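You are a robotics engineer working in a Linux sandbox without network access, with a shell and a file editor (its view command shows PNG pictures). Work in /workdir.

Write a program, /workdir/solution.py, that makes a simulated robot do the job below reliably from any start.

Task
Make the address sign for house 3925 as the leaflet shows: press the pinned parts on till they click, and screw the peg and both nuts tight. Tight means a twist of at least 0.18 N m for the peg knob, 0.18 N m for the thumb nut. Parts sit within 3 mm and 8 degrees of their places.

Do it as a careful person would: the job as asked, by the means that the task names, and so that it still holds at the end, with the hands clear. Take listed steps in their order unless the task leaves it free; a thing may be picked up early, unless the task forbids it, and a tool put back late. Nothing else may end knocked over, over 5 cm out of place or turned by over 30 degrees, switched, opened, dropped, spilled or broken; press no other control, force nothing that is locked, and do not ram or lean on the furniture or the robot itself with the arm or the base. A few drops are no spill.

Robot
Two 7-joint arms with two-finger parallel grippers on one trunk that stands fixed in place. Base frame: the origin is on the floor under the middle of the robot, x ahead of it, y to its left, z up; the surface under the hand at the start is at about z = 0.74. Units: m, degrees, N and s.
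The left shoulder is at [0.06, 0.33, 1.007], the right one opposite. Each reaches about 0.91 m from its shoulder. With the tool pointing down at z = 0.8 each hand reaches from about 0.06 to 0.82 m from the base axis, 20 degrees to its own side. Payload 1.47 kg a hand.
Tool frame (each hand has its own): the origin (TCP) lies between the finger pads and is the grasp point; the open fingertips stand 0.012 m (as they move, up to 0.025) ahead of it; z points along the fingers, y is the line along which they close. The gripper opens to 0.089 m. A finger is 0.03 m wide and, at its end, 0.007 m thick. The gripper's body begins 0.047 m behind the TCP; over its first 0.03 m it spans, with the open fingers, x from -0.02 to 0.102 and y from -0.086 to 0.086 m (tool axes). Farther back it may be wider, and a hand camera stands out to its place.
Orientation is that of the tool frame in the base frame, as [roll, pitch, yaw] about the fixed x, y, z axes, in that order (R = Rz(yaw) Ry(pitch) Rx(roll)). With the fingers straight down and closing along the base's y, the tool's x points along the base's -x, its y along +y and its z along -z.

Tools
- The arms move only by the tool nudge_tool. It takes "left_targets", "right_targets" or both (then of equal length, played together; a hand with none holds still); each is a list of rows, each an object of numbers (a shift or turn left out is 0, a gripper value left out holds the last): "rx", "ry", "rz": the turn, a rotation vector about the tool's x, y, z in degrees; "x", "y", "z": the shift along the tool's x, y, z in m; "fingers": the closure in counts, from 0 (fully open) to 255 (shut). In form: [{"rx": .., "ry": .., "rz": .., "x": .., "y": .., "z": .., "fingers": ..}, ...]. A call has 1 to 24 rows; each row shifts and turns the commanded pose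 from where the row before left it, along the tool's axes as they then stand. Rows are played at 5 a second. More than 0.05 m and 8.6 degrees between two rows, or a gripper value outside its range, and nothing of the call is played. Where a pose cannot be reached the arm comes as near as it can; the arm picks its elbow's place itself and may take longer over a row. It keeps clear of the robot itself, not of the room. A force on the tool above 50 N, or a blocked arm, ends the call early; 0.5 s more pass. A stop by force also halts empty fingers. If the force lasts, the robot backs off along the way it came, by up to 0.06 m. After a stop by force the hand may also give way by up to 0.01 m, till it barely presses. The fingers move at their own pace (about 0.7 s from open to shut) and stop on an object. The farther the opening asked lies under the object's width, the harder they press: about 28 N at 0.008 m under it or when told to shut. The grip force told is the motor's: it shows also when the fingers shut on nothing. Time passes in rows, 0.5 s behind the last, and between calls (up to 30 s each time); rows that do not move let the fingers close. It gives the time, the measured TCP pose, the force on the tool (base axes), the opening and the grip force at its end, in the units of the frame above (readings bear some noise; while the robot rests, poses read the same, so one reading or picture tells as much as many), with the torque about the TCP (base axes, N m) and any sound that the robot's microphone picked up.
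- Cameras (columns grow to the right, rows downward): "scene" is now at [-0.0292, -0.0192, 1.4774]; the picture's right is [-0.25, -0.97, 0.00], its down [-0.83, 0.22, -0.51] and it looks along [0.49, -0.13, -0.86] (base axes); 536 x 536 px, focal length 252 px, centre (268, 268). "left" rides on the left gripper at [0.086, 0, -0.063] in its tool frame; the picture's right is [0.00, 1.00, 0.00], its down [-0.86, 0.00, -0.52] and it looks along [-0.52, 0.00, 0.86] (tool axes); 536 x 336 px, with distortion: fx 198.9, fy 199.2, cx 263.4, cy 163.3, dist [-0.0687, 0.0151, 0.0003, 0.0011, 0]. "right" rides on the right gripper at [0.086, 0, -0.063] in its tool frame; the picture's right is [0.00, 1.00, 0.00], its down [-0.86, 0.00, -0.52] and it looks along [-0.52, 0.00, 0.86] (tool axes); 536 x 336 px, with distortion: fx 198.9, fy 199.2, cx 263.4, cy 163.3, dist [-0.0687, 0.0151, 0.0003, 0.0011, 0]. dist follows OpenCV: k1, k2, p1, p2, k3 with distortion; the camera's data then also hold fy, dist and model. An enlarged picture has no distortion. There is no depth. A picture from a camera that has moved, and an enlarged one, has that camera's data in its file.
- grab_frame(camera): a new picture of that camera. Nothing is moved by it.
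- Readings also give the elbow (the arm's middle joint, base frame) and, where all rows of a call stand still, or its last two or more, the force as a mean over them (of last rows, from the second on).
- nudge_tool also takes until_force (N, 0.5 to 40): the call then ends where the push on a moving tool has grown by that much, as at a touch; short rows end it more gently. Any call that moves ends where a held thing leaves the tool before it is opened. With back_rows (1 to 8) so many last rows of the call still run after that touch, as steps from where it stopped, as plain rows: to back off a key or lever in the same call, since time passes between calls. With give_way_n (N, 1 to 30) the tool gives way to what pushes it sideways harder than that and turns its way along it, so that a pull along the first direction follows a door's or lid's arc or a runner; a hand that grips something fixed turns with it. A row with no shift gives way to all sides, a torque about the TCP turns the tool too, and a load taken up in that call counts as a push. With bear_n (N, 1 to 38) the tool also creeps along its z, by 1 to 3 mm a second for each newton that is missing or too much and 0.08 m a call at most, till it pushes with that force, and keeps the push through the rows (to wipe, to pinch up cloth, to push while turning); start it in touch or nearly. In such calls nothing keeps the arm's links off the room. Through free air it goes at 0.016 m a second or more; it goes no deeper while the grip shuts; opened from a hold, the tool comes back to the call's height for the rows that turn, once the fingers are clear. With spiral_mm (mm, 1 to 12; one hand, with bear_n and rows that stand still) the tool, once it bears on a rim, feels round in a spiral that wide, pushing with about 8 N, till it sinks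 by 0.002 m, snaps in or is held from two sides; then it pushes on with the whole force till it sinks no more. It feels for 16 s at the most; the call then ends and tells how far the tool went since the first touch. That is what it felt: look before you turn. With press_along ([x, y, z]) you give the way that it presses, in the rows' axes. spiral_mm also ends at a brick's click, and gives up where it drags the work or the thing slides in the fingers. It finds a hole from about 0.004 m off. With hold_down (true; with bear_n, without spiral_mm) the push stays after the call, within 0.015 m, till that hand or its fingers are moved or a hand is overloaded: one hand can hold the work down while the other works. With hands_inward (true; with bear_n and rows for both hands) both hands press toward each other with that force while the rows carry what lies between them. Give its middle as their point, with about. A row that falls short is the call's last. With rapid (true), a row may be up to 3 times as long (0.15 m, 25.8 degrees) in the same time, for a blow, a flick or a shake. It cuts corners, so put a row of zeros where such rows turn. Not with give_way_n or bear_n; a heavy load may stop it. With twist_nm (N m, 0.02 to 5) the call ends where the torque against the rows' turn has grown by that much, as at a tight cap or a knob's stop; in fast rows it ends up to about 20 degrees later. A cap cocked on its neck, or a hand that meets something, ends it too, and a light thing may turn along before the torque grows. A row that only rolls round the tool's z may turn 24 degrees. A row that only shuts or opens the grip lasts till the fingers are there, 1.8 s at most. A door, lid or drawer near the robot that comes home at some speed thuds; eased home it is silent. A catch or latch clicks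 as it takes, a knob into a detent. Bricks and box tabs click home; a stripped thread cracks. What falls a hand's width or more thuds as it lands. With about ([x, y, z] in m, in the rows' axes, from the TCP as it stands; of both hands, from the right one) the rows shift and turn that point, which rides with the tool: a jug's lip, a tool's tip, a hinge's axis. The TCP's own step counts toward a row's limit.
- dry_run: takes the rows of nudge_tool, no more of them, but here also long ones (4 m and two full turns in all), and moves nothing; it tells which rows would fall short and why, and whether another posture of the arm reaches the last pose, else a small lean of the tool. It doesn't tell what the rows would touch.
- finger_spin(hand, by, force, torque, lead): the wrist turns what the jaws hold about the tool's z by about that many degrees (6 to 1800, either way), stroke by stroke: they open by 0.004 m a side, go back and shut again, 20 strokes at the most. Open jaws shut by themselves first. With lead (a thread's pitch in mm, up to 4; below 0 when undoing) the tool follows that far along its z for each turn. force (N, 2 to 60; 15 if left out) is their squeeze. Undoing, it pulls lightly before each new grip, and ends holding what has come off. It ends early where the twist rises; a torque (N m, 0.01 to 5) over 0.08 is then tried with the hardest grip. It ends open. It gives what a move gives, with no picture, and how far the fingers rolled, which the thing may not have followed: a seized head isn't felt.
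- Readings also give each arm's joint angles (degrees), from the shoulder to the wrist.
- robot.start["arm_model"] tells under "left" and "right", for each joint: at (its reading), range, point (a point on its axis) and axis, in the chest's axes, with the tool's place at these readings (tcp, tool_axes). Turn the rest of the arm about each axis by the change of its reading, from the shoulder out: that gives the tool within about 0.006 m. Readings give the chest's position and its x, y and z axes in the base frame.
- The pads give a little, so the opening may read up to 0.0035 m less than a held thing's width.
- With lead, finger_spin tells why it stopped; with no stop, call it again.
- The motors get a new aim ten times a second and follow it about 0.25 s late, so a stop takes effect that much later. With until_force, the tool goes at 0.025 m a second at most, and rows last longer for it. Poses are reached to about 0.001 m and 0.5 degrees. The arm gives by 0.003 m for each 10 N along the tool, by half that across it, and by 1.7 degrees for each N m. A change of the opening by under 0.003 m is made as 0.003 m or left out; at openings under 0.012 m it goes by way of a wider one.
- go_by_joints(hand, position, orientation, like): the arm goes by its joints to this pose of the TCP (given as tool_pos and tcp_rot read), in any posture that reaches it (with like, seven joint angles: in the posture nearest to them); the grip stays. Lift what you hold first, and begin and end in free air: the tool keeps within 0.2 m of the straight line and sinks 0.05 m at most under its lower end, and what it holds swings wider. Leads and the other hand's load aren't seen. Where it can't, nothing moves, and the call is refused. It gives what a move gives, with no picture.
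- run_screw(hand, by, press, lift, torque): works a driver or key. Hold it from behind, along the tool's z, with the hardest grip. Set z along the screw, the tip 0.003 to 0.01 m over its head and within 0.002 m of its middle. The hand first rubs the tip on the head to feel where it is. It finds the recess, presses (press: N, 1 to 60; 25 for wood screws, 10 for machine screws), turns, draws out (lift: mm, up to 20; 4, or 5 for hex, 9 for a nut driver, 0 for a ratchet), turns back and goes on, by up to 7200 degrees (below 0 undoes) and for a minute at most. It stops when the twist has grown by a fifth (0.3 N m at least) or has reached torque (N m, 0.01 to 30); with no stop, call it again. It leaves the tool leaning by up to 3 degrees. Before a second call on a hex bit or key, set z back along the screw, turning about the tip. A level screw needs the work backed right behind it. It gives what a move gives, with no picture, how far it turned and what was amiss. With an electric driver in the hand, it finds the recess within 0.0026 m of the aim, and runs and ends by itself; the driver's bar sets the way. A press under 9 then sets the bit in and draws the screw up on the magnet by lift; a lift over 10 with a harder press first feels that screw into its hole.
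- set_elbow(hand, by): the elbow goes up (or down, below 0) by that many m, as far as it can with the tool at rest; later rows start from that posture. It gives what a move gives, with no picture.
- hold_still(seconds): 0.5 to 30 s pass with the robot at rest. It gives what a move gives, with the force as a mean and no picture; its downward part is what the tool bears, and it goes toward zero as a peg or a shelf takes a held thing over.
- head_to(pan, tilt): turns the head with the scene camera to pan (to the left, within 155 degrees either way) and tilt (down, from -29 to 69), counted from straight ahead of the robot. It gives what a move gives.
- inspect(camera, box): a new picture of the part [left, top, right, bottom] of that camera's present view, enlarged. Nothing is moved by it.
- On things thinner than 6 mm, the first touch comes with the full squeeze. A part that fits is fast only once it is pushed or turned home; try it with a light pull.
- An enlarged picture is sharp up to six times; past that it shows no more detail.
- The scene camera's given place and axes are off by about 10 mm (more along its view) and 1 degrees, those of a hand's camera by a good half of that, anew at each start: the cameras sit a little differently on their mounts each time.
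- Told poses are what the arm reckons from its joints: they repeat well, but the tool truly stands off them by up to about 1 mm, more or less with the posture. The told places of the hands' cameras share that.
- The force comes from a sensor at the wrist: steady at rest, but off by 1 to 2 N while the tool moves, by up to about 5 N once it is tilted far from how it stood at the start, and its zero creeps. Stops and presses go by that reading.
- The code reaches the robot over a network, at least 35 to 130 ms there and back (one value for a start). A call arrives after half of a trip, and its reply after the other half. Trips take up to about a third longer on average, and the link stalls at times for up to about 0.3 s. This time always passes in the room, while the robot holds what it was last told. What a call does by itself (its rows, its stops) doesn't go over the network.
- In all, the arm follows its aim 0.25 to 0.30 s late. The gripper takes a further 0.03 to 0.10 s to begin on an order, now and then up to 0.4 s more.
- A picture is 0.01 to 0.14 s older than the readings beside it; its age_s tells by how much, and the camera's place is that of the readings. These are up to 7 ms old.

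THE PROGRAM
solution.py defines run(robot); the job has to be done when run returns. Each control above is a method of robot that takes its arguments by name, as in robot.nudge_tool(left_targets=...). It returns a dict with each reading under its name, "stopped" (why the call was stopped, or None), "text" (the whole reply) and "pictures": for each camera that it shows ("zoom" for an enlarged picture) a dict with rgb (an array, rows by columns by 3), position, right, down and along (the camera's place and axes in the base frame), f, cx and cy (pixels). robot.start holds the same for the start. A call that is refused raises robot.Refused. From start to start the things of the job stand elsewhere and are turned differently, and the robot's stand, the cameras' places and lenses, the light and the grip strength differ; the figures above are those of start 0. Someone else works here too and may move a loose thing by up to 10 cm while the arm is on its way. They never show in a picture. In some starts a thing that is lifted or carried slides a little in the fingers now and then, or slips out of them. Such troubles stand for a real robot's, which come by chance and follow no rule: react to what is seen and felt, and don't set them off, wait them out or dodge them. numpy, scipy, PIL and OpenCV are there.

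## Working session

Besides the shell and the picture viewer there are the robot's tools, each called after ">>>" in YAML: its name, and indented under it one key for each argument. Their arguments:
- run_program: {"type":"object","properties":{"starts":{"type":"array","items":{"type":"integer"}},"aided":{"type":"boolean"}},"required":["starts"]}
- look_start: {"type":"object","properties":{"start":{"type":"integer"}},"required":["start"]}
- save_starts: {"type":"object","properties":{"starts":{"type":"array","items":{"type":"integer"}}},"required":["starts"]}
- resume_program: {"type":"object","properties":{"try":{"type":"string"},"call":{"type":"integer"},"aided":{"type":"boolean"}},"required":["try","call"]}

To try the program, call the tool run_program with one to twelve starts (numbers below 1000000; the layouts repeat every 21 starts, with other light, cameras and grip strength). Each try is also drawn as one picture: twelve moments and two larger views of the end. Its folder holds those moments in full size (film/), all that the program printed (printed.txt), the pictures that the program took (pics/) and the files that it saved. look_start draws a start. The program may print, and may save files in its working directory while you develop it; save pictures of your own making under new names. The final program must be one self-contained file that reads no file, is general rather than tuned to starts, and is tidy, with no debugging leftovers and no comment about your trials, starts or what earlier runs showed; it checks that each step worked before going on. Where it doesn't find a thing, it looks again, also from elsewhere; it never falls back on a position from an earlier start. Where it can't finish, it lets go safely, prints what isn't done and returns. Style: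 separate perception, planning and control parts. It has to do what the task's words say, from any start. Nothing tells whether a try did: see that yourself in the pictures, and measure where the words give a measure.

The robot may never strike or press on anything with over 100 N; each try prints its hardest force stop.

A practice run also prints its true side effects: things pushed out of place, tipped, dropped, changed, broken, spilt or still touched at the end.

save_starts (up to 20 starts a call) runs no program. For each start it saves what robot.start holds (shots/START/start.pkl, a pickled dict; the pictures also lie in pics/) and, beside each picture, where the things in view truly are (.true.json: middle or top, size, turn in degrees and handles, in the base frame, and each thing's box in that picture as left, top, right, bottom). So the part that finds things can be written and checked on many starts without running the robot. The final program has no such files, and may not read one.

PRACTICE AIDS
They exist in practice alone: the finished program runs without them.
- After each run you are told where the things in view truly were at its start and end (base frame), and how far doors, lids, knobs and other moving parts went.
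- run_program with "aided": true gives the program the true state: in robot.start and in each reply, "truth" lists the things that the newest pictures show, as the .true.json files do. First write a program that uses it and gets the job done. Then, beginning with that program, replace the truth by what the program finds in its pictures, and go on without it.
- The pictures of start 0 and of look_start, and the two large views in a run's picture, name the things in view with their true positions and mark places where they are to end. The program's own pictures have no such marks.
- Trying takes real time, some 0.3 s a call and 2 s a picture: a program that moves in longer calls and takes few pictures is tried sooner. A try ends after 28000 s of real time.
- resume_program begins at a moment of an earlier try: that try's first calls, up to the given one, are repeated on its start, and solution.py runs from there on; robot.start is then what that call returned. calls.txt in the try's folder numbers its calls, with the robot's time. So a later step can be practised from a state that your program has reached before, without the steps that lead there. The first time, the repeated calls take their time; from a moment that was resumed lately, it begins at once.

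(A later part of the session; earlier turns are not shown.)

>>> run_program:
  starts: [3,21,22,23,25,34,36,37,39,40]

```text
start 3: the program ran to its end; ended at 2096 s after 825 calls; force stops 0; side effects: none; picture: runs/017_start3/film.png
truly, at the start (base frame, m): lantern ornament middle [0.513, 0.255, 0.765], turned -52.0 degrees; hanger batten middle [0.373, 0.206, 0.76], turned -30.0 degrees; planter frame middle [0.603, -0.57, 0.787], turned 34.0 degrees; planter slat middle [0.413, -0.218, 0.759], turned 15.0 degrees; planter slat middle [0.412, -0.465, 0.759], turned 0.0 degrees; digit five middle [0.459, 0.046, 0.76], turned -132.0 degrees; digit three middle [0.489, -0.059, 0.76], turned -160.0 degrees; digit two middle [0.485, -0.134, 0.76], turned -90.0 degrees; digit nine middle [0.485, -0.231, 0.76], turned -90.0 degrees; wooden daisy middle [0.482, -0.325, 0.762], turned -90.0 degrees; wooden daisy middle [0.482, -0.405, 0.762], turned -90.0 degrees; wooden daisy middle [0.487, -0.518, 0.762], turned 87.0 degrees; peg knob middle [0.374, 0.06, 0.771], turned 176.0 degrees; thumb nut middle [0.369, -0.032, 0.764], turned -79.0 degrees; thumb nut middle [0.516, 0.14, 0.764], turned 14.0 degrees; project board middle [0.54, -0.13, 0.751], turned -90.0 degrees
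truly, at the end (base frame, m): lantern ornament middle [0.626, 0.082, 0.777], turned -90.0 degrees; hanger batten middle [0.626, 0.178, 0.772], turned -90.0 degrees; planter frame middle [0.626, -0.394, 0.799], turned -90.0 degrees; planter slat middle [0.626, -0.373, 0.828], turned 90.0 degrees; planter slat middle [0.626, -0.415, 0.828], turned 90.0 degrees; digit five middle [0.627, -0.229, 0.773], turned -90.0 degrees; digit three middle [0.626, -0.007, 0.773], turned -90.0 degrees; digit two middle [0.626, -0.155, 0.773], turned -90.0 degrees; digit nine middle [0.626, -0.081, 0.773], turned -90.0 degrees; wooden daisy middle [0.626, -0.295, 0.774], turned -90.0 degrees; wooden daisy middle [0.675, -0.312, 0.774], turned -54.0 degrees; wooden daisy middle [0.577, -0.312, 0.774], turned 90.0 degrees; peg knob middle [0.625, 0.118, 0.789], turned -55.0 degrees; thumb nut middle [0.573, 0.162, 0.786], turned 90.0 degrees; thumb nut middle [0.677, 0.162, 0.786], turned 127.0 degrees
lantern: something is in the way of the fingers
The sign is complete.
sim 2096 s, real 3753 s

start 21: the program ran to its end; ended at 2796 s after 1322 calls; force stops 0; side effects: none; picture: runs/017_start21/film.png
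truly, at the start (base frame, m): lantern ornament middle [0.49, 0.179, 0.765], turned -90.0 degrees; hanger batten middle [0.411, 0.17, 0.76], turned -180.0 degrees; planter frame middle [0.582, -0.593, 0.784], turned 18.0 degrees; planter slat middle [0.409, -0.24, 0.759], turned -22.0 degrees; planter slat middle [0.424, -0.478, 0.759], turned 3.0 degrees; digit five middle [0.486, 0.06, 0.76], turned -90.0 degrees; digit three middle [0.486, -0.037, 0.76], turned -90.0 degrees; digit two middle [0.485, -0.134, 0.76], turned -90.0 degrees; digit nine middle [0.485, -0.231, 0.76], turned -90.0 degrees; wooden daisy middle [0.482, -0.325, 0.762], turned -90.0 degrees; wooden daisy middle [0.482, -0.405, 0.762], turned -90.0 degrees; wooden daisy middle [0.482, -0.485, 0.762], turned -90.0 degrees; peg knob middle [0.393, 0.05, 0.771], turned -49.0 degrees; thumb nut middle [0.419, -0.066, 0.764], turned 73.0 degrees; thumb nut middle [0.354, -0.032, 0.752], turned -54.0 degrees; project board middle [0.54, -0.13, 0.751], turned -90.0 degrees
truly, at the end (base frame, m): lantern ornament middle [0.626, 0.083, 0.777], turned -90.0 degrees; hanger batten middle [0.626, 0.178, 0.772], turned -90.0 degrees; planter frame middle [0.626, -0.393, 0.799], turned -90.0 degrees; planter slat middle [0.626, -0.372, 0.828], turned -90.0 degrees; planter slat middle [0.625, -0.414, 0.828], turned 90.0 degrees; digit five middle [0.626, -0.228, 0.773], turned -90.0 degrees; digit three middle [0.627, -0.006, 0.773], turned -90.0 degrees; digit two middle [0.626, -0.154, 0.773], turned -90.0 degrees; digit nine middle [0.626, -0.08, 0.773], turned -90.0 degrees; wooden daisy middle [0.626, -0.294, 0.774], turned -90.0 degrees; wooden daisy middle [0.675, -0.311, 0.774], turned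 -90.0 degrees; wooden daisy middle [0.577, -0.311, 0.774], turned -90.0 degrees; peg knob middle [0.626, 0.119, 0.789], turned 118.0 degrees; thumb nut middle [0.574, 0.163, 0.786], turned -113.0 degrees; thumb nut middle [0.353, -0.032, 0.752], turned -51.0 degrees
hanger batten: it needs a closer look
far thumb nut: it was not found
far thumb nut: it was not found
far thumb nut: it was not found
far thumb nut: it was not found
far thumb nut: it was not found
far thumb nut: it was not found
far thumb nut: it was not found
far thumb nut: it was not found
far thumb nut: it was not found
far thumb nut: it was not found
far thumb nut: it was not found
far thumb nut: it was not found
far thumb nut: it was not found
far thumb nut: it was not found
far thumb nut: it was not found
far thumb nut: it was not found
Not done: far thumb nut.
sim 2796 s, real 4192 s

start 22: the program ran to its end; ended at 1247 s after 480 calls; force stops 0; side effects: none; picture: runs/017_start22/film.png
truly, at the start (base frame, m): lantern ornament middle [0.418, 0.288, 0.765], turned -170.0 degrees; hanger batten middle [0.311, 0.22, 0.76], turned -180.0 degrees; planter frame middle [0.561, -0.548, 0.783], turned -66.0 degrees; planter slat middle [0.312, -0.23, 0.759], turned 0.0 degrees; planter slat middle [0.312, -0.415, 0.759], turned 0.0 degrees; digit five middle [0.386, 0.11, 0.76], turned -90.0 degrees; digit three middle [0.386, 0.013, 0.76], turned -90.0 degrees; digit two middle [0.385, -0.084, 0.76], turned -90.0 degrees; digit nine middle [0.385, -0.181, 0.76], turned -90.0 degrees; wooden daisy middle [0.368, -0.281, 0.762], turned 3.0 degrees; wooden daisy middle [0.394, -0.355, 0.762], turned -159.0 degrees; wooden daisy middle [0.418, -0.544, 0.747], turned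 -69.0 degrees; peg knob middle [0.272, 0.075, 0.771], turned -99.0 degrees; thumb nut middle [0.302, -0.008, 0.764], turned 90.0 degrees; thumb nut middle [0.28, -0.107, 0.764], turned 76.0 degrees; project board middle [0.44, -0.08, 0.751], turned -90.0 degrees
truly, at the end (base frame, m): lantern ornament middle [0.524, 0.131, 0.777], turned -90.0 degrees; hanger batten middle [0.524, 0.227, 0.772], turned -90.0 degrees; planter frame middle [0.526, -0.344, 0.799], turned -90.0 degrees; planter slat middle [0.526, -0.323, 0.828], turned -90.0 degrees; planter slat middle [0.526, -0.365, 0.828], turned -90.0 degrees; digit five middle [0.526, -0.179, 0.773], turned -90.0 degrees; digit three middle [0.526, 0.043, 0.773], turned -90.0 degrees; digit two middle [0.525, -0.105, 0.773], turned -90.0 degrees; digit nine middle [0.525, -0.031, 0.773], turned -90.0 degrees; wooden daisy middle [0.526, -0.245, 0.774], turned 18.0 degrees; wooden daisy middle [0.575, -0.262, 0.774], turned -126.0 degrees; wooden daisy middle [0.477, -0.262, 0.774], turned -54.0 degrees; peg knob middle [0.524, 0.168, 0.789], turned 11.0 degrees; thumb nut middle [0.576, 0.212, 0.786], turned -153.0 degrees; thumb nut middle [0.472, 0.212, 0.786], turned -117.0 degrees
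yellow daisy: something is in the way of the fingers
hanger batten: it does not lie as it seemed to
The sign is complete.
sim 1247 s, real 2747 s

start 23: the program ran to its end; ended at 2256 s after 1006 calls; force stops 0; side effects: none; picture: runs/017_start23/film.png
truly, at the start (base frame, m): lantern ornament middle [0.54, 0.279, 0.765], turned -90.0 degrees; hanger batten middle [0.461, 0.27, 0.76], turned -180.0 degrees; planter frame middle [0.58, -0.504, 0.783], turned -8.0 degrees; planter slat middle [0.462, -0.18, 0.759], turned 0.0 degrees; planter slat middle [0.462, -0.365, 0.759], turned 0.0 degrees; digit five middle [0.536, 0.16, 0.76], turned -90.0 degrees; digit three middle [0.517, 0.065, 0.76], turned 165.0 degrees; digit two middle [0.535, -0.034, 0.76], turned -90.0 degrees; digit nine middle [0.549, -0.117, 0.76], turned 131.0 degrees; wooden daisy middle [0.52, -0.218, 0.762], turned 20.0 degrees; wooden daisy middle [0.542, -0.297, 0.762], turned 43.0 degrees; wooden daisy middle [0.682, -0.365, 0.762], turned 2.0 degrees; peg knob middle [0.522, 0.353, 0.771], turned -6.0 degrees; thumb nut middle [0.421, -0.074, 0.764], turned 110.0 degrees; thumb nut middle [0.404, 0.148, 0.752], turned -20.0 degrees; project board middle [0.59, -0.03, 0.751], turned -90.0 degrees
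truly, at the end (base frame, m): lantern ornament middle [0.675, 0.183, 0.777], turned -90.0 degrees; hanger batten middle [0.675, 0.279, 0.772], turned -90.0 degrees; planter frame middle [0.676, -0.293, 0.799], turned -90.0 degrees; planter slat middle [0.676, -0.272, 0.828], turned -90.0 degrees; planter slat middle [0.676, -0.314, 0.828], turned -90.0 degrees; digit five middle [0.676, -0.128, 0.773], turned -90.0 degrees; digit three middle [0.676, 0.094, 0.773], turned -90.0 degrees; digit two middle [0.676, -0.054, 0.773], turned -90.0 degrees; digit nine middle [0.675, 0.02, 0.773], turned -90.0 degrees; wooden daisy middle [0.676, -0.194, 0.774], turned 18.0 degrees; wooden daisy middle [0.725, -0.211, 0.774], turned 89.0 degrees; wooden daisy middle [0.627, -0.211, 0.774], turned -18.0 degrees; peg knob middle [0.674, 0.219, 0.789], turned 160.0 degrees; thumb nut middle [0.622, 0.263, 0.786], turned -79.0 degrees; thumb nut middle [0.726, 0.263, 0.786], turned 86.0 degrees
yellow daisy: it is not in the fingers
hanger batten: it has shifted in the fingers
far thumb nut: it was not found
far thumb nut: it was not found
far thumb nut: it was not found
far thumb nut: it was not found
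far thumb nut: it was not found
far thumb nut: it was not found
far thumb nut: it was not found
The sign is complete.
sim 2256 s, real 3927 s

start 25: the program ran to its end; ended at 1511 s after 584 calls; force stops 0; side effects: none; picture: runs/017_start25/film.png
truly, at the start (base frame, m): lantern ornament middle [0.54, 0.279, 0.765], turned -90.0 degrees; hanger batten middle [0.453, 0.333, 0.76], turned 174.0 degrees; planter frame middle [0.684, -0.482, 0.785], turned 125.0 degrees; planter slat middle [0.462, -0.18, 0.759], turned 0.0 degrees; planter slat middle [0.462, -0.365, 0.759], turned 0.0 degrees; digit five middle [0.536, 0.16, 0.76], turned -90.0 degrees; digit three middle [0.534, 0.048, 0.76], turned -177.0 degrees; digit two middle [0.504, -0.052, 0.76], turned -29.0 degrees; digit nine middle [0.535, -0.131, 0.76], turned -90.0 degrees; wooden daisy middle [0.532, -0.225, 0.762], turned -90.0 degrees; wooden daisy middle [0.532, -0.305, 0.762], turned -90.0 degrees; wooden daisy middle [0.53, -0.44, 0.762], turned -66.0 degrees; peg knob middle [0.426, 0.163, 0.771], turned 142.0 degrees; thumb nut middle [0.428, -0.066, 0.764], turned -121.0 degrees; thumb nut middle [0.451, 0.078, 0.764], turned 118.0 degrees; project board middle [0.59, -0.03, 0.751], turned -90.0 degrees
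truly, at the end (base frame, m): lantern ornament middle [0.675, 0.182, 0.777], turned -90.0 degrees; hanger batten middle [0.675, 0.278, 0.772], turned -90.0 degrees; planter frame middle [0.676, -0.294, 0.799], turned -90.0 degrees; planter slat middle [0.676, -0.273, 0.828], turned -90.0 degrees; planter slat middle [0.676, -0.315, 0.828], turned -90.0 degrees; digit five middle [0.676, -0.129, 0.773], turned -90.0 degrees; digit three middle [0.675, 0.093, 0.773], turned -90.0 degrees; digit two middle [0.675, -0.056, 0.773], turned -90.0 degrees; digit nine middle [0.675, 0.018, 0.773], turned -90.0 degrees; wooden daisy middle [0.676, -0.195, 0.774], turned -90.0 degrees; wooden daisy middle [0.725, -0.212, 0.774], turned -89.0 degrees; wooden daisy middle [0.627, -0.213, 0.774], turned -54.0 degrees; peg knob middle [0.674, 0.218, 0.789], turned -56.0 degrees; thumb nut middle [0.726, 0.262, 0.786], turned 55.0 degrees; thumb nut middle [0.622, 0.261, 0.786], turned -41.0 degrees
orange daisy: it is not in the fingers
digit three: it is not in the fingers
far thumb nut: it is not in the fingers
The sign is complete.
sim 1511 s, real 2990 s

start 34: the program ran to its end; ended at 1362 s after 523 calls; force stops 0; side effects: none; picture: runs/017_start34/film.png
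truly, at the start (base frame, m): lantern ornament middle [0.562, 0.317, 0.765], turned -163.0 degrees; hanger batten middle [0.461, 0.22, 0.76], turned -180.0 degrees; planter frame middle [0.614, -0.568, 0.772], turned 89.0 degrees; planter slat middle [0.462, -0.23, 0.759], turned 0.0 degrees; planter slat middle [0.448, -0.489, 0.759], turned 156.0 degrees; digit five middle [0.549, 0.23, 0.76], turned 87.0 degrees; digit three middle [0.536, 0.013, 0.76], turned -90.0 degrees; digit two middle [0.535, -0.084, 0.76], turned -90.0 degrees; digit nine middle [0.546, -0.171, 0.76], turned -144.0 degrees; wooden daisy middle [0.532, -0.275, 0.762], turned -90.0 degrees; wooden daisy middle [0.532, -0.355, 0.762], turned -90.0 degrees; wooden daisy middle [0.587, -0.449, 0.762], turned -28.0 degrees; peg knob middle [0.453, 0.03, 0.771], turned 157.0 degrees; thumb nut middle [0.416, 0.087, 0.764], turned -47.0 degrees; thumb nut middle [0.438, -0.056, 0.764], turned 107.0 degrees; project board middle [0.59, -0.08, 0.751], turned -90.0 degrees
truly, at the end (base frame, m): lantern ornament middle [0.675, 0.131, 0.777], turned -90.0 degrees; hanger batten middle [0.675, 0.228, 0.772], turned -90.0 degrees; planter frame middle [0.676, -0.344, 0.799], turned -90.0 degrees; planter slat middle [0.676, -0.365, 0.828], turned 90.0 degrees; planter slat middle [0.676, -0.323, 0.828], turned 90.0 degrees; digit five middle [0.676, -0.179, 0.773], turned -90.0 degrees; digit three middle [0.676, 0.043, 0.773], turned -90.0 degrees; digit two middle [0.676, -0.106, 0.773], turned -90.0 degrees; digit nine middle [0.675, -0.031, 0.773], turned -90.0 degrees; wooden daisy middle [0.676, -0.245, 0.774], turned -90.0 degrees; wooden daisy middle [0.725, -0.262, 0.774], turned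 -162.0 degrees; wooden daisy middle [0.627, -0.262, 0.774], turned -18.0 degrees; peg knob middle [0.674, 0.168, 0.789], turned -38.0 degrees; thumb nut middle [0.726, 0.212, 0.786], turned 126.0 degrees; thumb nut middle [0.622, 0.212, 0.786], turned -50.0 degrees
upper slat: it needs a closer look
orange daisy: it is not in the fingers
hanger batten: it does not lie as it seemed to
The sign is complete.
sim 1362 s, real 2785 s

start 36: the program ran to its end; ended at 1383 s after 513 calls; force stops 0; side effects: none; picture: runs/017_start36/film.png
truly, at the start (base frame, m): lantern ornament middle [0.39, 0.279, 0.765], turned -90.0 degrees; hanger batten middle [0.311, 0.27, 0.76], turned -180.0 degrees; planter frame middle [0.555, -0.475, 0.787], turned 73.0 degrees; planter slat middle [0.312, -0.18, 0.759], turned 0.0 degrees; planter slat middle [0.312, -0.365, 0.759], turned 0.0 degrees; digit five middle [0.386, 0.16, 0.76], turned -90.0 degrees; digit three middle [0.386, 0.063, 0.76], turned -90.0 degrees; digit two middle [0.383, -0.056, 0.76], turned 176.0 degrees; digit nine middle [0.385, -0.131, 0.76], turned -90.0 degrees; wooden daisy middle [0.393, -0.235, 0.762], turned 24.0 degrees; wooden daisy middle [0.382, -0.305, 0.762], turned -90.0 degrees; wooden daisy middle [0.435, -0.498, 0.747], turned -174.0 degrees; peg knob middle [0.284, 0.027, 0.771], turned -124.0 degrees; thumb nut middle [0.301, 0.077, 0.764], turned -102.0 degrees; thumb nut middle [0.268, -0.051, 0.764], turned -106.0 degrees; project board middle [0.44, -0.03, 0.751], turned -90.0 degrees
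truly, at the end (base frame, m): lantern ornament middle [0.525, 0.182, 0.777], turned -90.0 degrees; hanger batten middle [0.524, 0.277, 0.772], turned -90.0 degrees; planter frame middle [0.526, -0.295, 0.799], turned -90.0 degrees; planter slat middle [0.526, -0.274, 0.828], turned -90.0 degrees; planter slat middle [0.526, -0.316, 0.828], turned -90.0 degrees; digit five middle [0.526, -0.13, 0.773], turned -90.0 degrees; digit three middle [0.525, 0.092, 0.773], turned -90.0 degrees; digit two middle [0.525, -0.056, 0.773], turned -90.0 degrees; digit nine middle [0.525, 0.018, 0.773], turned -90.0 degrees; wooden daisy middle [0.526, -0.196, 0.774], turned 18.0 degrees; wooden daisy middle [0.575, -0.212, 0.774], turned -53.0 degrees; wooden daisy middle [0.477, -0.213, 0.774], turned -162.0 degrees; peg knob middle [0.524, 0.217, 0.789], turned 71.0 degrees; thumb nut middle [0.576, 0.262, 0.786], turned 62.0 degrees; thumb nut middle [0.472, 0.261, 0.786], turned 61.0 degrees
yellow daisy: it is no longer where it was
hanger batten: it does not lie as it seemed to
hanger batten: it needs a closer look
The sign is complete.
sim 1383 s, real 2803 s

start 37: the program ran to its end; ended at 1236 s after 471 calls; force stops 0; side effects: none; picture: runs/017_start37/film.png
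truly, at the start (base frame, m): lantern ornament middle [0.44, 0.179, 0.765], turned -90.0 degrees; hanger batten middle [0.317, 0.248, 0.76], turned 12.0 degrees; planter frame middle [0.556, -0.536, 0.787], turned 70.0 degrees; planter slat middle [0.362, -0.28, 0.759], turned 0.0 degrees; planter slat middle [0.338, -0.543, 0.759], turned -161.0 degrees; digit five middle [0.436, 0.06, 0.76], turned -90.0 degrees; digit three middle [0.435, -0.047, 0.76], turned -10.0 degrees; digit two middle [0.435, -0.134, 0.76], turned -90.0 degrees; digit nine middle [0.435, -0.231, 0.76], turned -90.0 degrees; wooden daisy middle [0.432, -0.325, 0.762], turned -90.0 degrees; wooden daisy middle [0.391, -0.41, 0.762], turned 75.0 degrees; wooden daisy middle [0.431, -0.547, 0.762], turned 76.0 degrees; peg knob middle [0.348, 0.071, 0.771], turned -127.0 degrees; thumb nut middle [0.35, -0.041, 0.764], turned -33.0 degrees; thumb nut middle [0.317, -0.115, 0.764], turned -12.0 degrees; project board middle [0.49, -0.13, 0.751], turned -90.0 degrees
truly, at the end (base frame, m): lantern ornament middle [0.575, 0.082, 0.777], turned -90.0 degrees; hanger batten middle [0.574, 0.179, 0.772], turned -90.0 degrees; planter frame middle [0.576, -0.394, 0.799], turned -90.0 degrees; planter slat middle [0.576, -0.373, 0.828], turned -90.0 degrees; planter slat middle [0.576, -0.415, 0.828], turned -90.0 degrees; digit five middle [0.576, -0.229, 0.773], turned -90.0 degrees; digit three middle [0.576, -0.007, 0.773], turned -90.0 degrees; digit two middle [0.576, -0.155, 0.773], turned -90.0 degrees; digit nine middle [0.575, -0.081, 0.773], turned -90.0 degrees; wooden daisy middle [0.576, -0.295, 0.774], turned -90.0 degrees; wooden daisy middle [0.625, -0.312, 0.774], turned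 89.0 degrees; wooden daisy middle [0.527, -0.312, 0.774], turned 90.0 degrees; peg knob middle [0.575, 0.118, 0.789], turned 40.0 degrees; thumb nut middle [0.523, 0.162, 0.786], turned 116.0 degrees; thumb nut middle [0.627, 0.162, 0.786], turned 156.0 degrees
lantern: it needs a closer look
The sign is complete.
sim 1236 s, real 2489 s

start 39: the program ran to its end; ended at 3181 s after 1488 calls; force stops 0; side effects: none; picture: runs/017_start39/film.png
truly, at the start (base frame, m): lantern ornament middle [0.44, 0.279, 0.765], turned -90.0 degrees; hanger batten middle [0.346, 0.34, 0.76], turned 171.0 degrees; planter frame middle [0.565, -0.41, 0.787], turned -90.0 degrees; planter slat middle [0.362, -0.18, 0.759], turned 0.0 degrees; planter slat middle [0.362, -0.365, 0.759], turned 0.0 degrees; digit five middle [0.365, -0.01, 0.76], turned -29.0 degrees; digit three middle [0.436, 0.063, 0.76], turned -90.0 degrees; digit two middle [0.435, -0.034, 0.76], turned -90.0 degrees; digit nine middle [0.435, -0.131, 0.76], turned -90.0 degrees; wooden daisy middle [0.432, -0.225, 0.762], turned -90.0 degrees; wooden daisy middle [0.432, -0.305, 0.762], turned -90.0 degrees; wooden daisy middle [0.419, -0.475, 0.76], turned -41.0 degrees; peg knob middle [0.369, 0.08, 0.771], turned 109.0 degrees; thumb nut middle [0.37, 0.184, 0.764], turned 141.0 degrees; thumb nut middle [0.304, -0.147, 0.752], turned 106.0 degrees; project board middle [0.49, -0.03, 0.751], turned -90.0 degrees
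truly, at the end (base frame, m): lantern ornament middle [0.575, 0.183, 0.777], turned -90.0 degrees; hanger batten middle [0.575, 0.279, 0.772], turned -90.0 degrees; planter frame middle [0.576, -0.293, 0.799], turned -90.0 degrees; planter slat middle [0.576, -0.272, 0.828], turned -90.0 degrees; planter slat middle [0.576, -0.314, 0.828], turned 90.0 degrees; digit five middle [0.576, -0.128, 0.773], turned -90.0 degrees; digit three middle [0.575, 0.094, 0.773], turned -90.0 degrees; digit two middle [0.575, -0.054, 0.773], turned -90.0 degrees; digit nine middle [0.575, 0.02, 0.773], turned -90.0 degrees; wooden daisy middle [0.576, -0.194, 0.774], turned -90.0 degrees; wooden daisy middle [0.625, -0.211, 0.774], turned -54.0 degrees; wooden daisy middle [0.527, -0.211, 0.774], turned -54.0 degrees; peg knob middle [0.574, 0.219, 0.789], turned -88.0 degrees; thumb nut middle [0.522, 0.263, 0.786], turned -59.0 degrees; thumb nut middle [0.404, -0.026, 0.764], turned 133.0 degrees
hanger batten: it is not in the fingers
far thumb nut: it was not found
far thumb nut: it was not found
far thumb nut: it was not found
far thumb nut: it was not found
far thumb nut: it was not found
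far thumb nut: it was not found
far thumb nut: it was not found
far thumb nut: it was not found
far thumb nut: it was not found
far thumb nut: it was not found
far thumb nut: it was not found
far thumb nut: it was not found
far thumb nut: it does not lie as it seemed to
far thumb nut: it was not found
far thumb nut: it is not in the fingers
Not done: far thumb nut.
sim 3181 s, real 4922 s

start 40: the program ran to its end; ended at 1202 s after 465 calls; force stops 0; side effects: none; picture: runs/017_start40/film.png
truly, at the start (base frame, m): lantern ornament middle [0.44, 0.229, 0.765], turned -90.0 degrees; hanger batten middle [0.361, 0.22, 0.76], turned -180.0 degrees; planter frame middle [0.56, -0.563, 0.781], turned 120.0 degrees; planter slat middle [0.362, -0.23, 0.759], turned 0.0 degrees; planter slat middle [0.362, -0.415, 0.759], turned 0.0 degrees; digit five middle [0.436, 0.11, 0.76], turned -90.0 degrees; digit three middle [0.436, 0.013, 0.76], turned -90.0 degrees; digit two middle [0.435, -0.084, 0.76], turned -90.0 degrees; digit nine middle [0.445, -0.166, 0.76], turned -39.0 degrees; wooden daisy middle [0.432, -0.275, 0.762], turned -90.0 degrees; wooden daisy middle [0.432, -0.355, 0.762], turned -90.0 degrees; wooden daisy middle [0.554, -0.433, 0.762], turned -151.0 degrees; peg knob middle [0.381, 0.058, 0.771], turned -130.0 degrees; thumb nut middle [0.318, -0.171, 0.764], turned -168.0 degrees; thumb nut middle [0.329, -0.012, 0.764], turned 21.0 degrees; project board middle [0.49, -0.08, 0.751], turned -90.0 degrees
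truly, at the end (base frame, m): lantern ornament middle [0.575, 0.132, 0.777], turned -90.0 degrees; hanger batten middle [0.575, 0.227, 0.772], turned -90.0 degrees; planter frame middle [0.576, -0.344, 0.799], turned -90.0 degrees; planter slat middle [0.576, -0.323, 0.828], turned 90.0 degrees; planter slat middle [0.576, -0.365, 0.828], turned 90.0 degrees; digit five middle [0.576, -0.179, 0.773], turned -90.0 degrees; digit three middle [0.576, 0.042, 0.773], turned -90.0 degrees; digit two middle [0.575, -0.106, 0.773], turned -90.0 degrees; digit nine middle [0.575, -0.032, 0.773], turned -90.0 degrees; wooden daisy middle [0.576, -0.245, 0.774], turned -90.0 degrees; wooden daisy middle [0.625, -0.262, 0.774], turned -54.0 degrees; wooden daisy middle [0.527, -0.263, 0.774], turned -162.0 degrees; peg knob middle [0.574, 0.168, 0.789], turned 39.0 degrees; thumb nut middle [0.522, 0.211, 0.786], turned -19.0 degrees; thumb nut middle [0.626, 0.212, 0.786], turned -134.0 degrees
hanger batten: it needs a closer look
The sign is complete.
sim 1202 s, real 2354 s
```

```bash
cd /workdir; cp -r src dev/src_017
cat dev/vw.py dev/rv.py; grep -n "thumb nut" runs/017_start21/trace.txt | head -60
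```

```text
import sys,pickle,numpy as np,cv2
L=pickle.load(open(f'/workdir/runs/{sys.argv[1]}/views.pkl','rb'))
ims=[]
for n in map(int,sys.argv[2:]):
    im=np.ascontiguousarray(L[n]['rgb'][...,::-1]); im=cv2.resize(im,(640,int(640*im.shape[0]/im.shape[1]))); im=cv2.copyMakeBorder(im,0,max(0,402-im.shape[0]),0,0,0)[:402]
    cv2.putText(im,'%d t%.0f'%(n,L[n]['t']),(5,20),0,.6,(0,0,255),2); ims.append(im)
c=2 if len(ims)>1 else 1
while len(ims)%c: ims.append(ims[0]*0)
cv2.imwrite('/workdir/dev/m.png',np.vstack([np.hstack(ims[i:i+c]) for i in range(0,len(ims),c)]))
from common import *
import re
def run_views(run):
    out=[]
    for n,d in enumerate(pickle.load(open(f'/workdir/runs/{run}/views.pkl','rb'))):
        T=d['told']; v=View(dict(rgb=d['rgb'],right=T[:3,0],down=T[:3,1],along=T[:3,2],position=T[:3,3],f=d['f'],cx=d['c'][0]+.5,cy=d['c'][1]+.5),np.eye(4),d['blinds'],d['grey'])
        v.camera=d['camera']; v.n=n; v.side=d['side']; v.t=d['t']; out.append(v)
    return out
def run_bench(run,parts,fitted):
    t=open(f'/workdir/runs/{run}/trace.txt').read()
    x,y,z,h=map(float,re.search(r'calibrate left True \((\S+) (\S+) (\S+)\) h(\S+)',t).groups())
    B=Bench(plank_shape(),level(np.array([x,y,z])*MM,h))
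    for p in parts[:fitted]: B.poses[p]=p.place_on(B.plank); B.fitted.append(p)
    return B
parts=sign_parts(); by={p.name:p for p in parts}
18:[ 102]    note near thumb nut 0.39 True (418.6 -65.3 755.5) h15.8 t0.3
19:[ 102]    note far thumb nut 0.34 False (358.6 -32.0 743.6) h5.6 t16.9
178:[ 911]    examine near thumb nut [54, 55, 56] 0.76 (420.5 -65.8 753.8) h-2.7 t0.8
179:[ 911] MOVE near thumb nut final left cost 2.9 slant 0/0 from (420.5 -65.7 755.0) h-2.7 t0.0 to (575.1 161.6 777.0) h-0.1 t0.0
189:[1119]    examine far thumb nut [60, 61, 62] 0.00 None
190:[1153]    note far thumb nut 0.43 False (357.3 -32.6 743.2) h24.3 t23.7
191:[1182]    examine far thumb nut [67, 68, 69] 0.00 None
192:[1217]    examine far thumb nut [70, 71, 72] 0.00 None
193:[1254]    examine far thumb nut [73, 74, 75] 0.00 None
194:[1254] !! far thumb nut: it was not found
195:[1283]    note far thumb nut 0.32 False (354.5 -32.7 743.2) h5.9 t3.6
196:[1312]    examine far thumb nut [80, 81, 82] 0.00 None
197:[1312] !! far thumb nut: it was not found
198:[1339]    note far thumb nut 0.36 False (358.0 -32.7 743.8) h5.0 t23.8
199:[1366]    examine far thumb nut [87, 88, 89] 0.00 None
200:[1396]    examine far thumb nut [90, 91, 92] 0.00 None
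201:[1396] !! far thumb nut: it was not found
202:[1424]    note far thumb nut 0.38 False (357.0 -33.2 742.8) h20.2 t21.9
203:[1446]    examine far thumb nut [97, 98, 99] 0.00 None
204:[1473]    examine far thumb nut [100, 101, 102] 0.15 (630.0 66.7 796.8) h-149.4 t84.7
205:[1511]    examine far thumb nut [103, 104, 105] 0.21 (657.6 -673.9 739.6) h52.1 t14.7
206:[1511] !! far thumb nut: it was not found
207:[1540]    note far thumb nut 0.31 False (351.3 -33.5 744.6) h2.5 t12.6
208:[1568]    examine far thumb nut [110, 111, 112] 0.00 None
209:[1568] !! far thumb nut: it was not found
210:[1596]    note far thumb nut 0.38 False (358.0 -32.6 743.7) h12.9 t23.2
211:[1622]    examine far thumb nut [117, 118, 119] 0.00 None
212:[1650]    examine far thumb nut [120, 121, 122] 0.20 (660.5 -681.5 750.4) h2.5 t65.6
213:[1688]    examine far thumb nut [123, 124, 125] 0.21 (623.0 -764.3 755.9) h9.5 t91.5
214:[1688] !! far thumb nut: it was not found
215:[1718]    note far thumb nut 0.40 False (357.9 -32.9 743.4) h29.0 t25.8
216:[1740]    examine far thumb nut [130, 131, 132] 0.00 None
217:[1769]    examine far thumb nut [133, 134, 135] 0.14 (629.9 66.3 796.8) h127.8 t85.8
218:[1808]    examine far thumb nut [136, 137, 138] 0.00 None
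219:[1808] !! far thumb nut: it was not found
220:[1838]    note far thumb nut 0.33 False (349.8 -32.6 744.9) h6.6 t19.0
223:[1868]    examine far thumb nut [143, 144, 145] 0.00 None
224:[1897]    examine far thumb nut [146, 147, 148] 0.12 (713.4 -310.7 788.8) h-0.7 t97.5
225:[1897] !! far thumb nut: it was not found
226:[1933]    note far thumb nut 0.37 False (358.4 -32.4 744.0) h6.6 t25.9
227:[1961]    examine far thumb nut [153, 154, 155] 0.00 None
228:[1994]    examine far thumb nut [156, 157, 158] 0.23 (675.2 -675.2 752.1) h20.2 t78.1
229:[1994] !! far thumb nut: it was not found
230:[2028]    note far thumb nut 0.30 False (357.2 -31.6 742.5) h24.7 t20.1
231:[2055]    examine far thumb nut [163, 164, 165] 0.00 None
232:[2088]    examine far thumb nut [166, 167, 168] 0.15 (629.7 66.1 798.7) h-169.0 t86.4
233:[2121]    examine far thumb nut [169, 170, 171] 0.00 None
234:[2121] !! far thumb nut: it was not found
235:[2148]    note far thumb nut 0.36 False (355.7 -34.6 744.6) h1.4 t15.6
236:[2172]    examine far thumb nut [176, 177, 178] 0.00 None
237:[2205]    examine far thumb nut [179, 180, 181] 0.00 None
238:[2236]    examine far thumb nut [182, 183, 184] 0.00 None
239:[2236] !! far thumb nut: it was not found
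240:[2265]    note far thumb nut 0.32 False (358.1 -32.2 743.8) h16.6 t16.1
241:[2288]    examine far thumb nut [189, 190, 191] 0.13 (628.9 184.6 773.7) h96.7 t63.2
242:[2330]    examine far thumb nut [192, 193, 194] 0.00 None
243:[2364]    examine far thumb nut [195, 196, 197] 0.19 (660.6 -681.7 751.5) h8.0 t63.6
244:[2364] !! far thumb nut: it was not found
245:[2396]    note far thumb nut 0.41 False (357.3 -32.9 743.5) h17.9 t23.4
246:[2423]    examine far thumb nut [202, 203, 204] 0.00 None
```

```bash
cd /workdir; cat src/20_view.py src/24_find.py
```

```text
# ======================================================================================
# Perception
# ======================================================================================

# Each colour as (red and blue against the mat's grey, range of its depth, tolerance).
COLOURS = {'blue': ((-1.0, 0.2), (0.62, 1.3), 0.12), 'sky': ((-0.46, 0.13), (0.55, 1.25), 0.08),
           'pink': ((0.48, 0.1), (0.7, 1.3), 0.1), 'orange': ((0.55, -0.64), (0.75, 1.25), 0.09),
           'yellow': ((0.23, -1.03), (0.7, 1.3), 0.09), 'brass': ((0.22, -0.72), (0.8, 1.3), 0.1),
           'brown': ((0.22, -0.19), (0.8, 1.3), 0.05)}


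class View:
    """An undistorted picture, with the camera's pose as it was told and as it truly is.

    `blinds` are boxes that stand in front of the camera, as (frame, low corner, high corner),
    and `grey` holds the hues in which this camera shows the mat.
    """

    def __init__(self, picture, correction=np.eye(4), blinds=(), grey=np.zeros(3)):
        self.rgb = np.asarray(picture['rgb'])[..., :3]
        axes = np.array([picture['right'], picture['down'], picture['along']], float).T
        self.told = pose(picture['position'], Rotation.from_matrix(axes).as_matrix())
        self.camera = self.told @ correction
        self.focal = float(picture['f'])
        self.centre = np.array([picture['cx'], picture['cy']], float) - 0.5
        self.size = np.array(self.rgb.shape[1::-1])
        self.blinds, self.grey = blinds, grey
        self.tones = cv2.GaussianBlur(self.rgb.astype(np.float32) + 12, (0, 0), 0.8)
        slope = cv2.Sobel(np.log(self.tones), cv2.CV_32F, 1, 0, scale=1 / 8)
        self.grain = max(float(np.median(np.linalg.norm(slope, axis=2))), 0.002)
        self.cache = {}

    @property
    def eye(self):
        return self.camera[:3, 3]

    def project(self, points):
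        local = (points - self.eye) @ self.camera[:3, :3]
        return self.centre + self.focal * local[..., :2] / np.maximum(local[..., 2:], 1e-3)

    def onto(self, pixels, height):
        """Where the pixels' rays meet the level plane at that height."""
        flat = (np.asarray(pixels, float) - self.centre) / self.focal
        rays = np.concatenate([flat, np.ones_like(flat[..., :1])], -1) @ self.camera[:3, :3].T
        return self.eye + rays * (height - self.eye[2]) / np.minimum(rays[..., 2:], -0.05)

    def scale(self, point):
        """Pixels per metre at the point."""
        return self.focal / max((point - self.eye) @ self.camera[:3, 2], 0.02)

    def sees(self, points):
        """Which of the points lie in the picture and not behind a blind."""
        pixels = self.project(points)
        seen = np.all((pixels > 3) & (pixels < self.size - 4), -1)
        for frame, low, high in self.blinds:
            eye, ends = apply(inverse(frame), self.eye), apply(inverse(frame), points)
            with np.errstate(divide='ignore', invalid='ignore'):
                bounds = np.array([(low - eye) / (ends - eye), (high - eye) / (ends - eye)])
            enter, leave = bounds.min(0).max(-1), bounds.max(0).min(-1)
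            seen &= ~((enter < leave) & (enter < 1) & (leave > 0))
        return seen

    def edge_field(self, blur):
        """How clearly an edge runs at each pixel, and which way, as a vector of twice its angle."""
        blur = 2 ** (np.round(2 * np.log2(max(blur, 0.7))) / 2)
        if blur not in self.cache:
            doubled = edge_vectors(self.tones, 5 * self.grain + 0.02)
            self.cache[blur] = cv2.GaussianBlur(doubled, (0, 0), blur) * np.hypot(1, blur / 1.3)
        return self.cache[blur]

    def likeness(self, colour):
        """How well each pixel fits the colour, from 0 to 1. Shade may fade a colour."""
        if colour not in self.cache:
            red, blue, light = np.moveaxis(hues(cv2.GaussianBlur(self.tones, (0, 0), 0.8)) - self.grey, -1, 0)
            if colour == 'black':
                tinge = np.hypot(red - 0.04, blue + 0.03) / np.interp(light, [-0.6, -0.1], [0.09, 0.03])
                fit = np.exp(-0.5 * tinge ** 2) * np.interp(light, [-0.5, -0.05, 0.25], [1, 0.6, 0])
            elif colour == 'white':
                fit = np.interp(np.hypot(red, blue), [0.15, 0.3], [1, 0]) * np.interp(light, [0, 0.4], [0, 1])
            else:
                hue, (faded, full), width = COLOURS[colour]
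                depth = np.clip((red * hue[0] + blue * hue[1]) / np.dot(hue, hue), faded, full)
                fit = np.exp(-0.5 * ((red - depth * hue[0]) ** 2 + (blue - depth * hue[1]) ** 2) / width ** 2)
            self.cache[colour] = fit.astype(np.float32)
        return self.cache[colour]


def hues(tones):
    """Red over green, blue over green and lightness, as logarithms."""
    red, green, blue = np.moveaxis(np.log(tones), -1, 0)
    return np.stack([red - green, blue - green, (red + green + blue) / 3], -1)


def edge_vectors(tones, faint):
    """Per pixel, twice the angle of the slope as a vector that nears length 1 on clear edges."""
    gx, gy = (cv2.Sobel(tones, cv2.CV_32F, *order, scale=1 / 8) / tones for order in ((1, 0), (0, 1)))
    xx, yy, xy = np.sum(gx * gx, 2), np.sum(gy * gy, 2), np.sum(gx * gy, 2)
    return np.dstack([xx - yy, 2 * xy]) / (xx + yy + faint ** 2)[..., None]


def sample(image, pixels):
    """The image's values at pixel positions of any leading shape (rows, columns, 2)."""
    return cv2.remap(image, pixels.astype(np.float32), None, cv2.INTER_LINEAR, borderMode=cv2.BORDER_REPLICATE)


def unhidden(points, view, others):
    seen = view.sees(points)
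    for shape, frame in others:
        back = inverse(frame)
        seen[seen] = ~shape.hides(apply(back, points[seen]), apply(back, view.eye))
    return seen


def visible_edges(shape, frame, view, others=()):
    """Indices of the shape's edge samples that show in the view as a crease or an outline."""
    eye = apply(inverse(frame), view.eye)
    rays = unit(eye - shape.edges)
    facing_a, facing_b = np.sum(rays * shape.normals_a, 1), np.sum(rays * shape.normals_b, 1)
    index = np.flatnonzero((facing_a * facing_b < 0) | (shape.sharp & (np.maximum(facing_a, facing_b) > 0)))
    index = index[unhidden(apply(frame, shape.edges[index]), view, others)]
    outward = np.where((facing_a > facing_b)[index, None], shape.normals_a[index], shape.normals_b[index])
    lifted = shape.edges[index] + shape.cell * (1.5 * outward + rays[index])
    return index[~shape.hides(lifted, eye)]


@dataclass
class Matches:
    """Edge samples of a shape, their normals in the picture and their offsets to the edges seen."""
    points: np.ndarray
    normals: np.ndarray
    offsets: np.ndarray
    weights: np.ndarray

    def slopes(self, view, pivot):
        """The change of each sample's pixel position along its normal per step about the pivot."""
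        local = (self.points - view.eye) @ view.camera[:3, :3]
        inward = np.c_[self.normals, -np.sum(self.normals * local[:, :2], 1) / local[:, 2]]
        pull = (inward * view.focal / local[:, 2:]) @ view.camera[:3, :3].T
        return np.c_[pull, np.cross(self.points - pivot, pull)]


def edge_lines(shape, frame, view, index):
    """Edge samples in the base frame and in the picture, with their directions and normals there."""
    points = apply(frame, shape.edges[index])
    pixels = view.project(points)
    ways = unit(view.project(points + 0.1 * MM * shape.ways[index] @ frame[:3, :3].T) - pixels)
    return points, pixels, ways, ways[:, ::-1] * [-1, 1]


def match_edges(shape, frame, view, reach, index):
    """Searches up to `reach` metres to both sides of each sample for an edge in the picture."""
    points, pixels, ways, normals = edge_lines(shape, frame, view, index)
    if not len(points):
        return Matches(points, normals, np.zeros(0), np.zeros(0))
    reach = max(reach * view.scale(points.mean(0)), 1.5)
    offsets = np.arange(-np.ceil(reach) - 1.5, np.ceil(reach) + 1.6, 0.5)
    line = pixels[:, None] + offsets[:, None] * normals[:, None]
    profile = sum(sample(view.tones, line + side * ways[:, None]) for side in (-1.2, 0, 1.2)) / 3
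    steps = profile[:, 2:] - profile[:, :-2]
    strength = np.linalg.norm(steps, axis=2)
    contrast = np.linalg.norm(steps / profile[:, 1:-1], axis=2)[:, 1:-1]
    before, peak, after = strength[:, :-2], strength[:, 1:-1], strength[:, 2:]
    offsets = offsets[2:-2]
    clear = contrast ** 2 / (contrast ** 2 + (3 * view.grain + 0.01) ** 2)
    merit = (peak > before) * (peak >= after) * clear * np.exp(-0.5 * (offsets / (0.7 * reach)) ** 2)
    rows, best = np.arange(len(points)), merit.argmax(1)
    before, peak, after = before[rows, best], peak[rows, best], after[rows, best]
    found = offsets[best] + 0.25 * np.clip((after - before) / np.maximum(2 * peak - before - after, 1e-9), -1, 1)
    weights = (merit[rows, best] > 0) * clear[rows, best] / (1 + (found / (0.4 * reach)) ** 2) ** 2
    return Matches(points, normals, found, weights)


def refine(shape, frame, views, slack, others=(), reaches=(2.0, 1.2, 0.7, 0.45), anchor=None):
    """Fits the shape's edges to the views; `slack` tells how far it may stray from the anchor."""
    anchor = frame if anchor is None else anchor
    for reach in reaches:
        visible = [visible_edges(shape, frame, view, others) for view in views]
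        for _ in range(3):
            normal = np.diag(1 / slack ** 2)
            target = normal @ difference(anchor, frame)
            for view, index in zip(views, visible):
                matches = match_edges(shape, frame, view, reach * MM, index)
                slopes = matches.slopes(view, frame[:3, 3])
                weighted = slopes.T * matches.weights / 4
                normal, target = normal + weighted @ slopes, target + weighted @ matches.offsets
            frame = moved(frame, np.linalg.solve(normal, target))
    return frame


def edge_share(shape, frame, views, others=()):
    """The share of the edges due in the views that are found there, and the number due."""
    weights = np.concatenate([
        match_edges(shape, frame, view, 1.2 * MM, visible_edges(shape, frame, view, others)).weights
        for view in views])
    return weights.sum() / max(len(weights), 40), len(weights)


def mat_grey(views, plank):
    """The hues in which the views show the mat."""
    spots = np.stack(np.meshgrid(np.arange(-0.24, -0.09, 0.01), np.arange(-0.4, 0.4, 0.01), [0]), -1)
    spots = apply(plank, spots.reshape(-1, 3))
    tones = [sample(view.tones, view.project(spots)[None])[0][view.sees(spots)] for view in views]
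    return np.median(hues(np.concatenate(tones)), 0)


def stencil(shape, face, frame, cell):
    """The shape from above as a filter for charts: the edges of its face, and its colour."""
    half = int((np.linalg.norm(shape.skin[:, :2], axis=1).max() + 7 * MM) / cell)
    size = 2 * half + 1
    on_face = shape.sharp & (np.abs(shape.edges[:, 2] - face) < 1.3 * MM) & (np.abs(shape.ways[:, 2]) < 0.5)
    x, y, _ = apply(frame, shape.ways[on_face]).T
    columns, rows = np.rint(apply(frame, shape.edges[on_face])[:, :2] / cell + half).astype(int).T
    edges = np.zeros((size, size, 2))
    np.add.at(edges, (rows, columns), np.c_[y * y - x * x, -2 * x * y] / len(x))
    steps = np.arange(-half, half + 1) * cell
    spots = apply(inverse(frame), np.stack(np.meshgrid(steps, steps, [face - 2 * MM, 5 * MM]), -1))
    inside = (shape.matter(spots) == 1).any(2).astype(np.uint8)
    halo = cv2.dilate(inside, np.ones((3, 3)), iterations=max(round(6 * MM / cell), 1)) - inside
    return np.dstack([edges, inside / inside.sum() - halo / halo.sum()]).astype(np.float32)


def chart(views, colour, spots):
    """The views' edges and their likeness to the colour on a level grid, at half its fineness."""
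    total, count = 0, 0
    for view in views:
        pixels = view.project(spots)
        seen = view.sees(spots[::2, ::2]).astype(np.float32)[..., None]
        edges = edge_vectors(sample(view.tones, pixels), 4 * view.grain + 0.02)
        layers = np.dstack([1.6 * cv2.GaussianBlur(edges, (0, 0), 1.2), sample(view.likeness(colour), pixels)])
        total, count = total + layers[::2, ::2] * seen, count + seen
    return total / np.maximum(count, 1)


def sweep(shape, colour, face, postures, views, area, ground, cell=2 * MM):
    """Yields the postures set on the ground within the area (low, high), the likeliest first."""
    xs, ys = (np.arange(low - shape.radius, high + shape.radius, cell / 2) for low, high in zip(*area))
    spots = np.stack(np.meshgrid(xs, ys, [0.0]), -1)[:, :, 0]
    heights = cv2.resize(cv2.GaussianBlur(ground(spots[::4, ::4]), (0, 0), 1.5), (len(xs), len(ys)))
    spots[..., 2] = heights + face
    layers = chart(views, colour, spots)
    scores = []
    for posture in postures:
        pattern = stencil(shape, face, posture, cell)
        padded = cv2.copyMakeBorder(layers, *[len(pattern) // 2] * 4, cv2.BORDER_CONSTANT)
        scores.append(cv2.matchTemplate(padded, pattern, cv2.TM_CCORR))
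    scores, xs, ys = np.array(scores), xs[::2], ys[::2]
    while scores.max() > 0.1:
        k, row, column = np.unravel_index(scores.argmax(), scores.shape)
        yield shift(xs[column], ys[row], heights[2 * row, 2 * column]) @ postures[k]
        alike = np.array([apart(posture, postures[k])[1] < 100 for posture in postures])
        near = np.hypot(xs - xs[column], ys[:, None] - ys[row]) < 0.6 * shape.radius
        scores[np.ix_(alike, near.any(1), near.any(0))] = 0


def visible_skin(shape, frame, view, others, count=160):
    """Some points of the shape's own colour that the view shows, and the area of each in it."""
    eye = apply(inverse(frame), view.eye)
    facing = np.sum(unit(eye - shape.skin) * shape.skin_normals, 1)
    index = np.flatnonzero((facing > 0) & shape.skin_coloured)
    share = min(count / len(index), 1)
    index = np.random.default_rng(0).choice(index, int(share * len(index)), replace=False)
    index = index[~shape.hides(shape.skin[index] + 2 * shape.cell * shape.skin_normals[index], eye)]
    index = index[unhidden(apply(frame, shape.skin[index]), view, others)]
    return shape.skin[index], facing[index] / share / np.sum(shape.skin_normals[:, 2] > 0)


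def agreement(part, frame, steps, views, others, blur):
    """How well the part explains the views after each of the steps, taken about its middle."""
    shape, total = part.shape, np.zeros(len(steps))
    turns = Rotation.from_rotvec(steps[:, 3:]).as_matrix() @ frame[:3, :3]
    middles = apply(frame, shape.middle) + steps[:, :3]

    def pixels(view, points):
        return view.project((points - shape.middle) @ turns.transpose(0, 2, 1) + middles[:, None])

    for view in views:
        index = visible_edges(shape, frame, view, others)
        skin, areas = visible_skin(shape, frame, view, others)
        if len(index) < 20 or not len(skin):
            continue
        index = index[::len(index) // 120 + 1]
        ends = pixels(view, shape.edges[index])
        x, y = np.moveaxis(unit(pixels(view, shape.edges[index] + 0.1 * MM * shape.ways[index]) - ends), -1, 0)
        field = sample(view.edge_field(blur * view.scale(middles[0])), ends)
        total += np.mean(field[..., 0] * (y * y - x * x) - field[..., 1] * 2 * x * y, 1)
        total += 0.4 * (sample(view.likeness(part.colour), pixels(view, skin)) - 0.4) @ areas
    return total


def stepped(shape, frame, step):
    return moved(frame @ shift(*shape.middle), step) @ shift(*-shape.middle)


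def home_in(part, frame, views, slack, others=()):
    """Searches round the pose, with ever narrower samples, for the pose that fits the views best."""
    generator = np.random.default_rng(0)
    covariance = np.diag(slack ** 2)
    for blur in (2.0, 1.5, 1.2, 1.0, 0.7, 0.5):
        steps = generator.multivariate_normal(np.zeros(6), covariance, 160)
        best = steps[np.argsort(agreement(part, frame, steps, views, others, blur * MM))[-14:]]
        frame = stepped(part.shape, frame, best.mean(0))
        covariance = 0.25 * covariance + 0.6 * best.T @ best / len(best)
    return refine(part.shape, frame, views, slack, others, reaches=(1.2, 0.7, 0.45))


def colour_share(part, frame, views, others=()):
    """The share of the part's skin in that pose on which the views show its colour."""
    likeness, area = 0, 0
    for view in views:
        skin, areas = visible_skin(part.shape, frame, view, others)
        if len(skin):
            likeness += sample(view.likeness(part.colour), view.project(apply(frame, skin))[None])[0] @ areas
            area += areas.sum()
    return likeness / max(area, 0.2)


def confidence(part, frame, views, others=()):
    """How surely the views show the part in that pose, from 0 to 1."""
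    colour = min(0.3 + 1.5 * colour_share(part, frame, views, others), 1)
    return edge_share(part.shape, frame, views, others)[0] * colour
```

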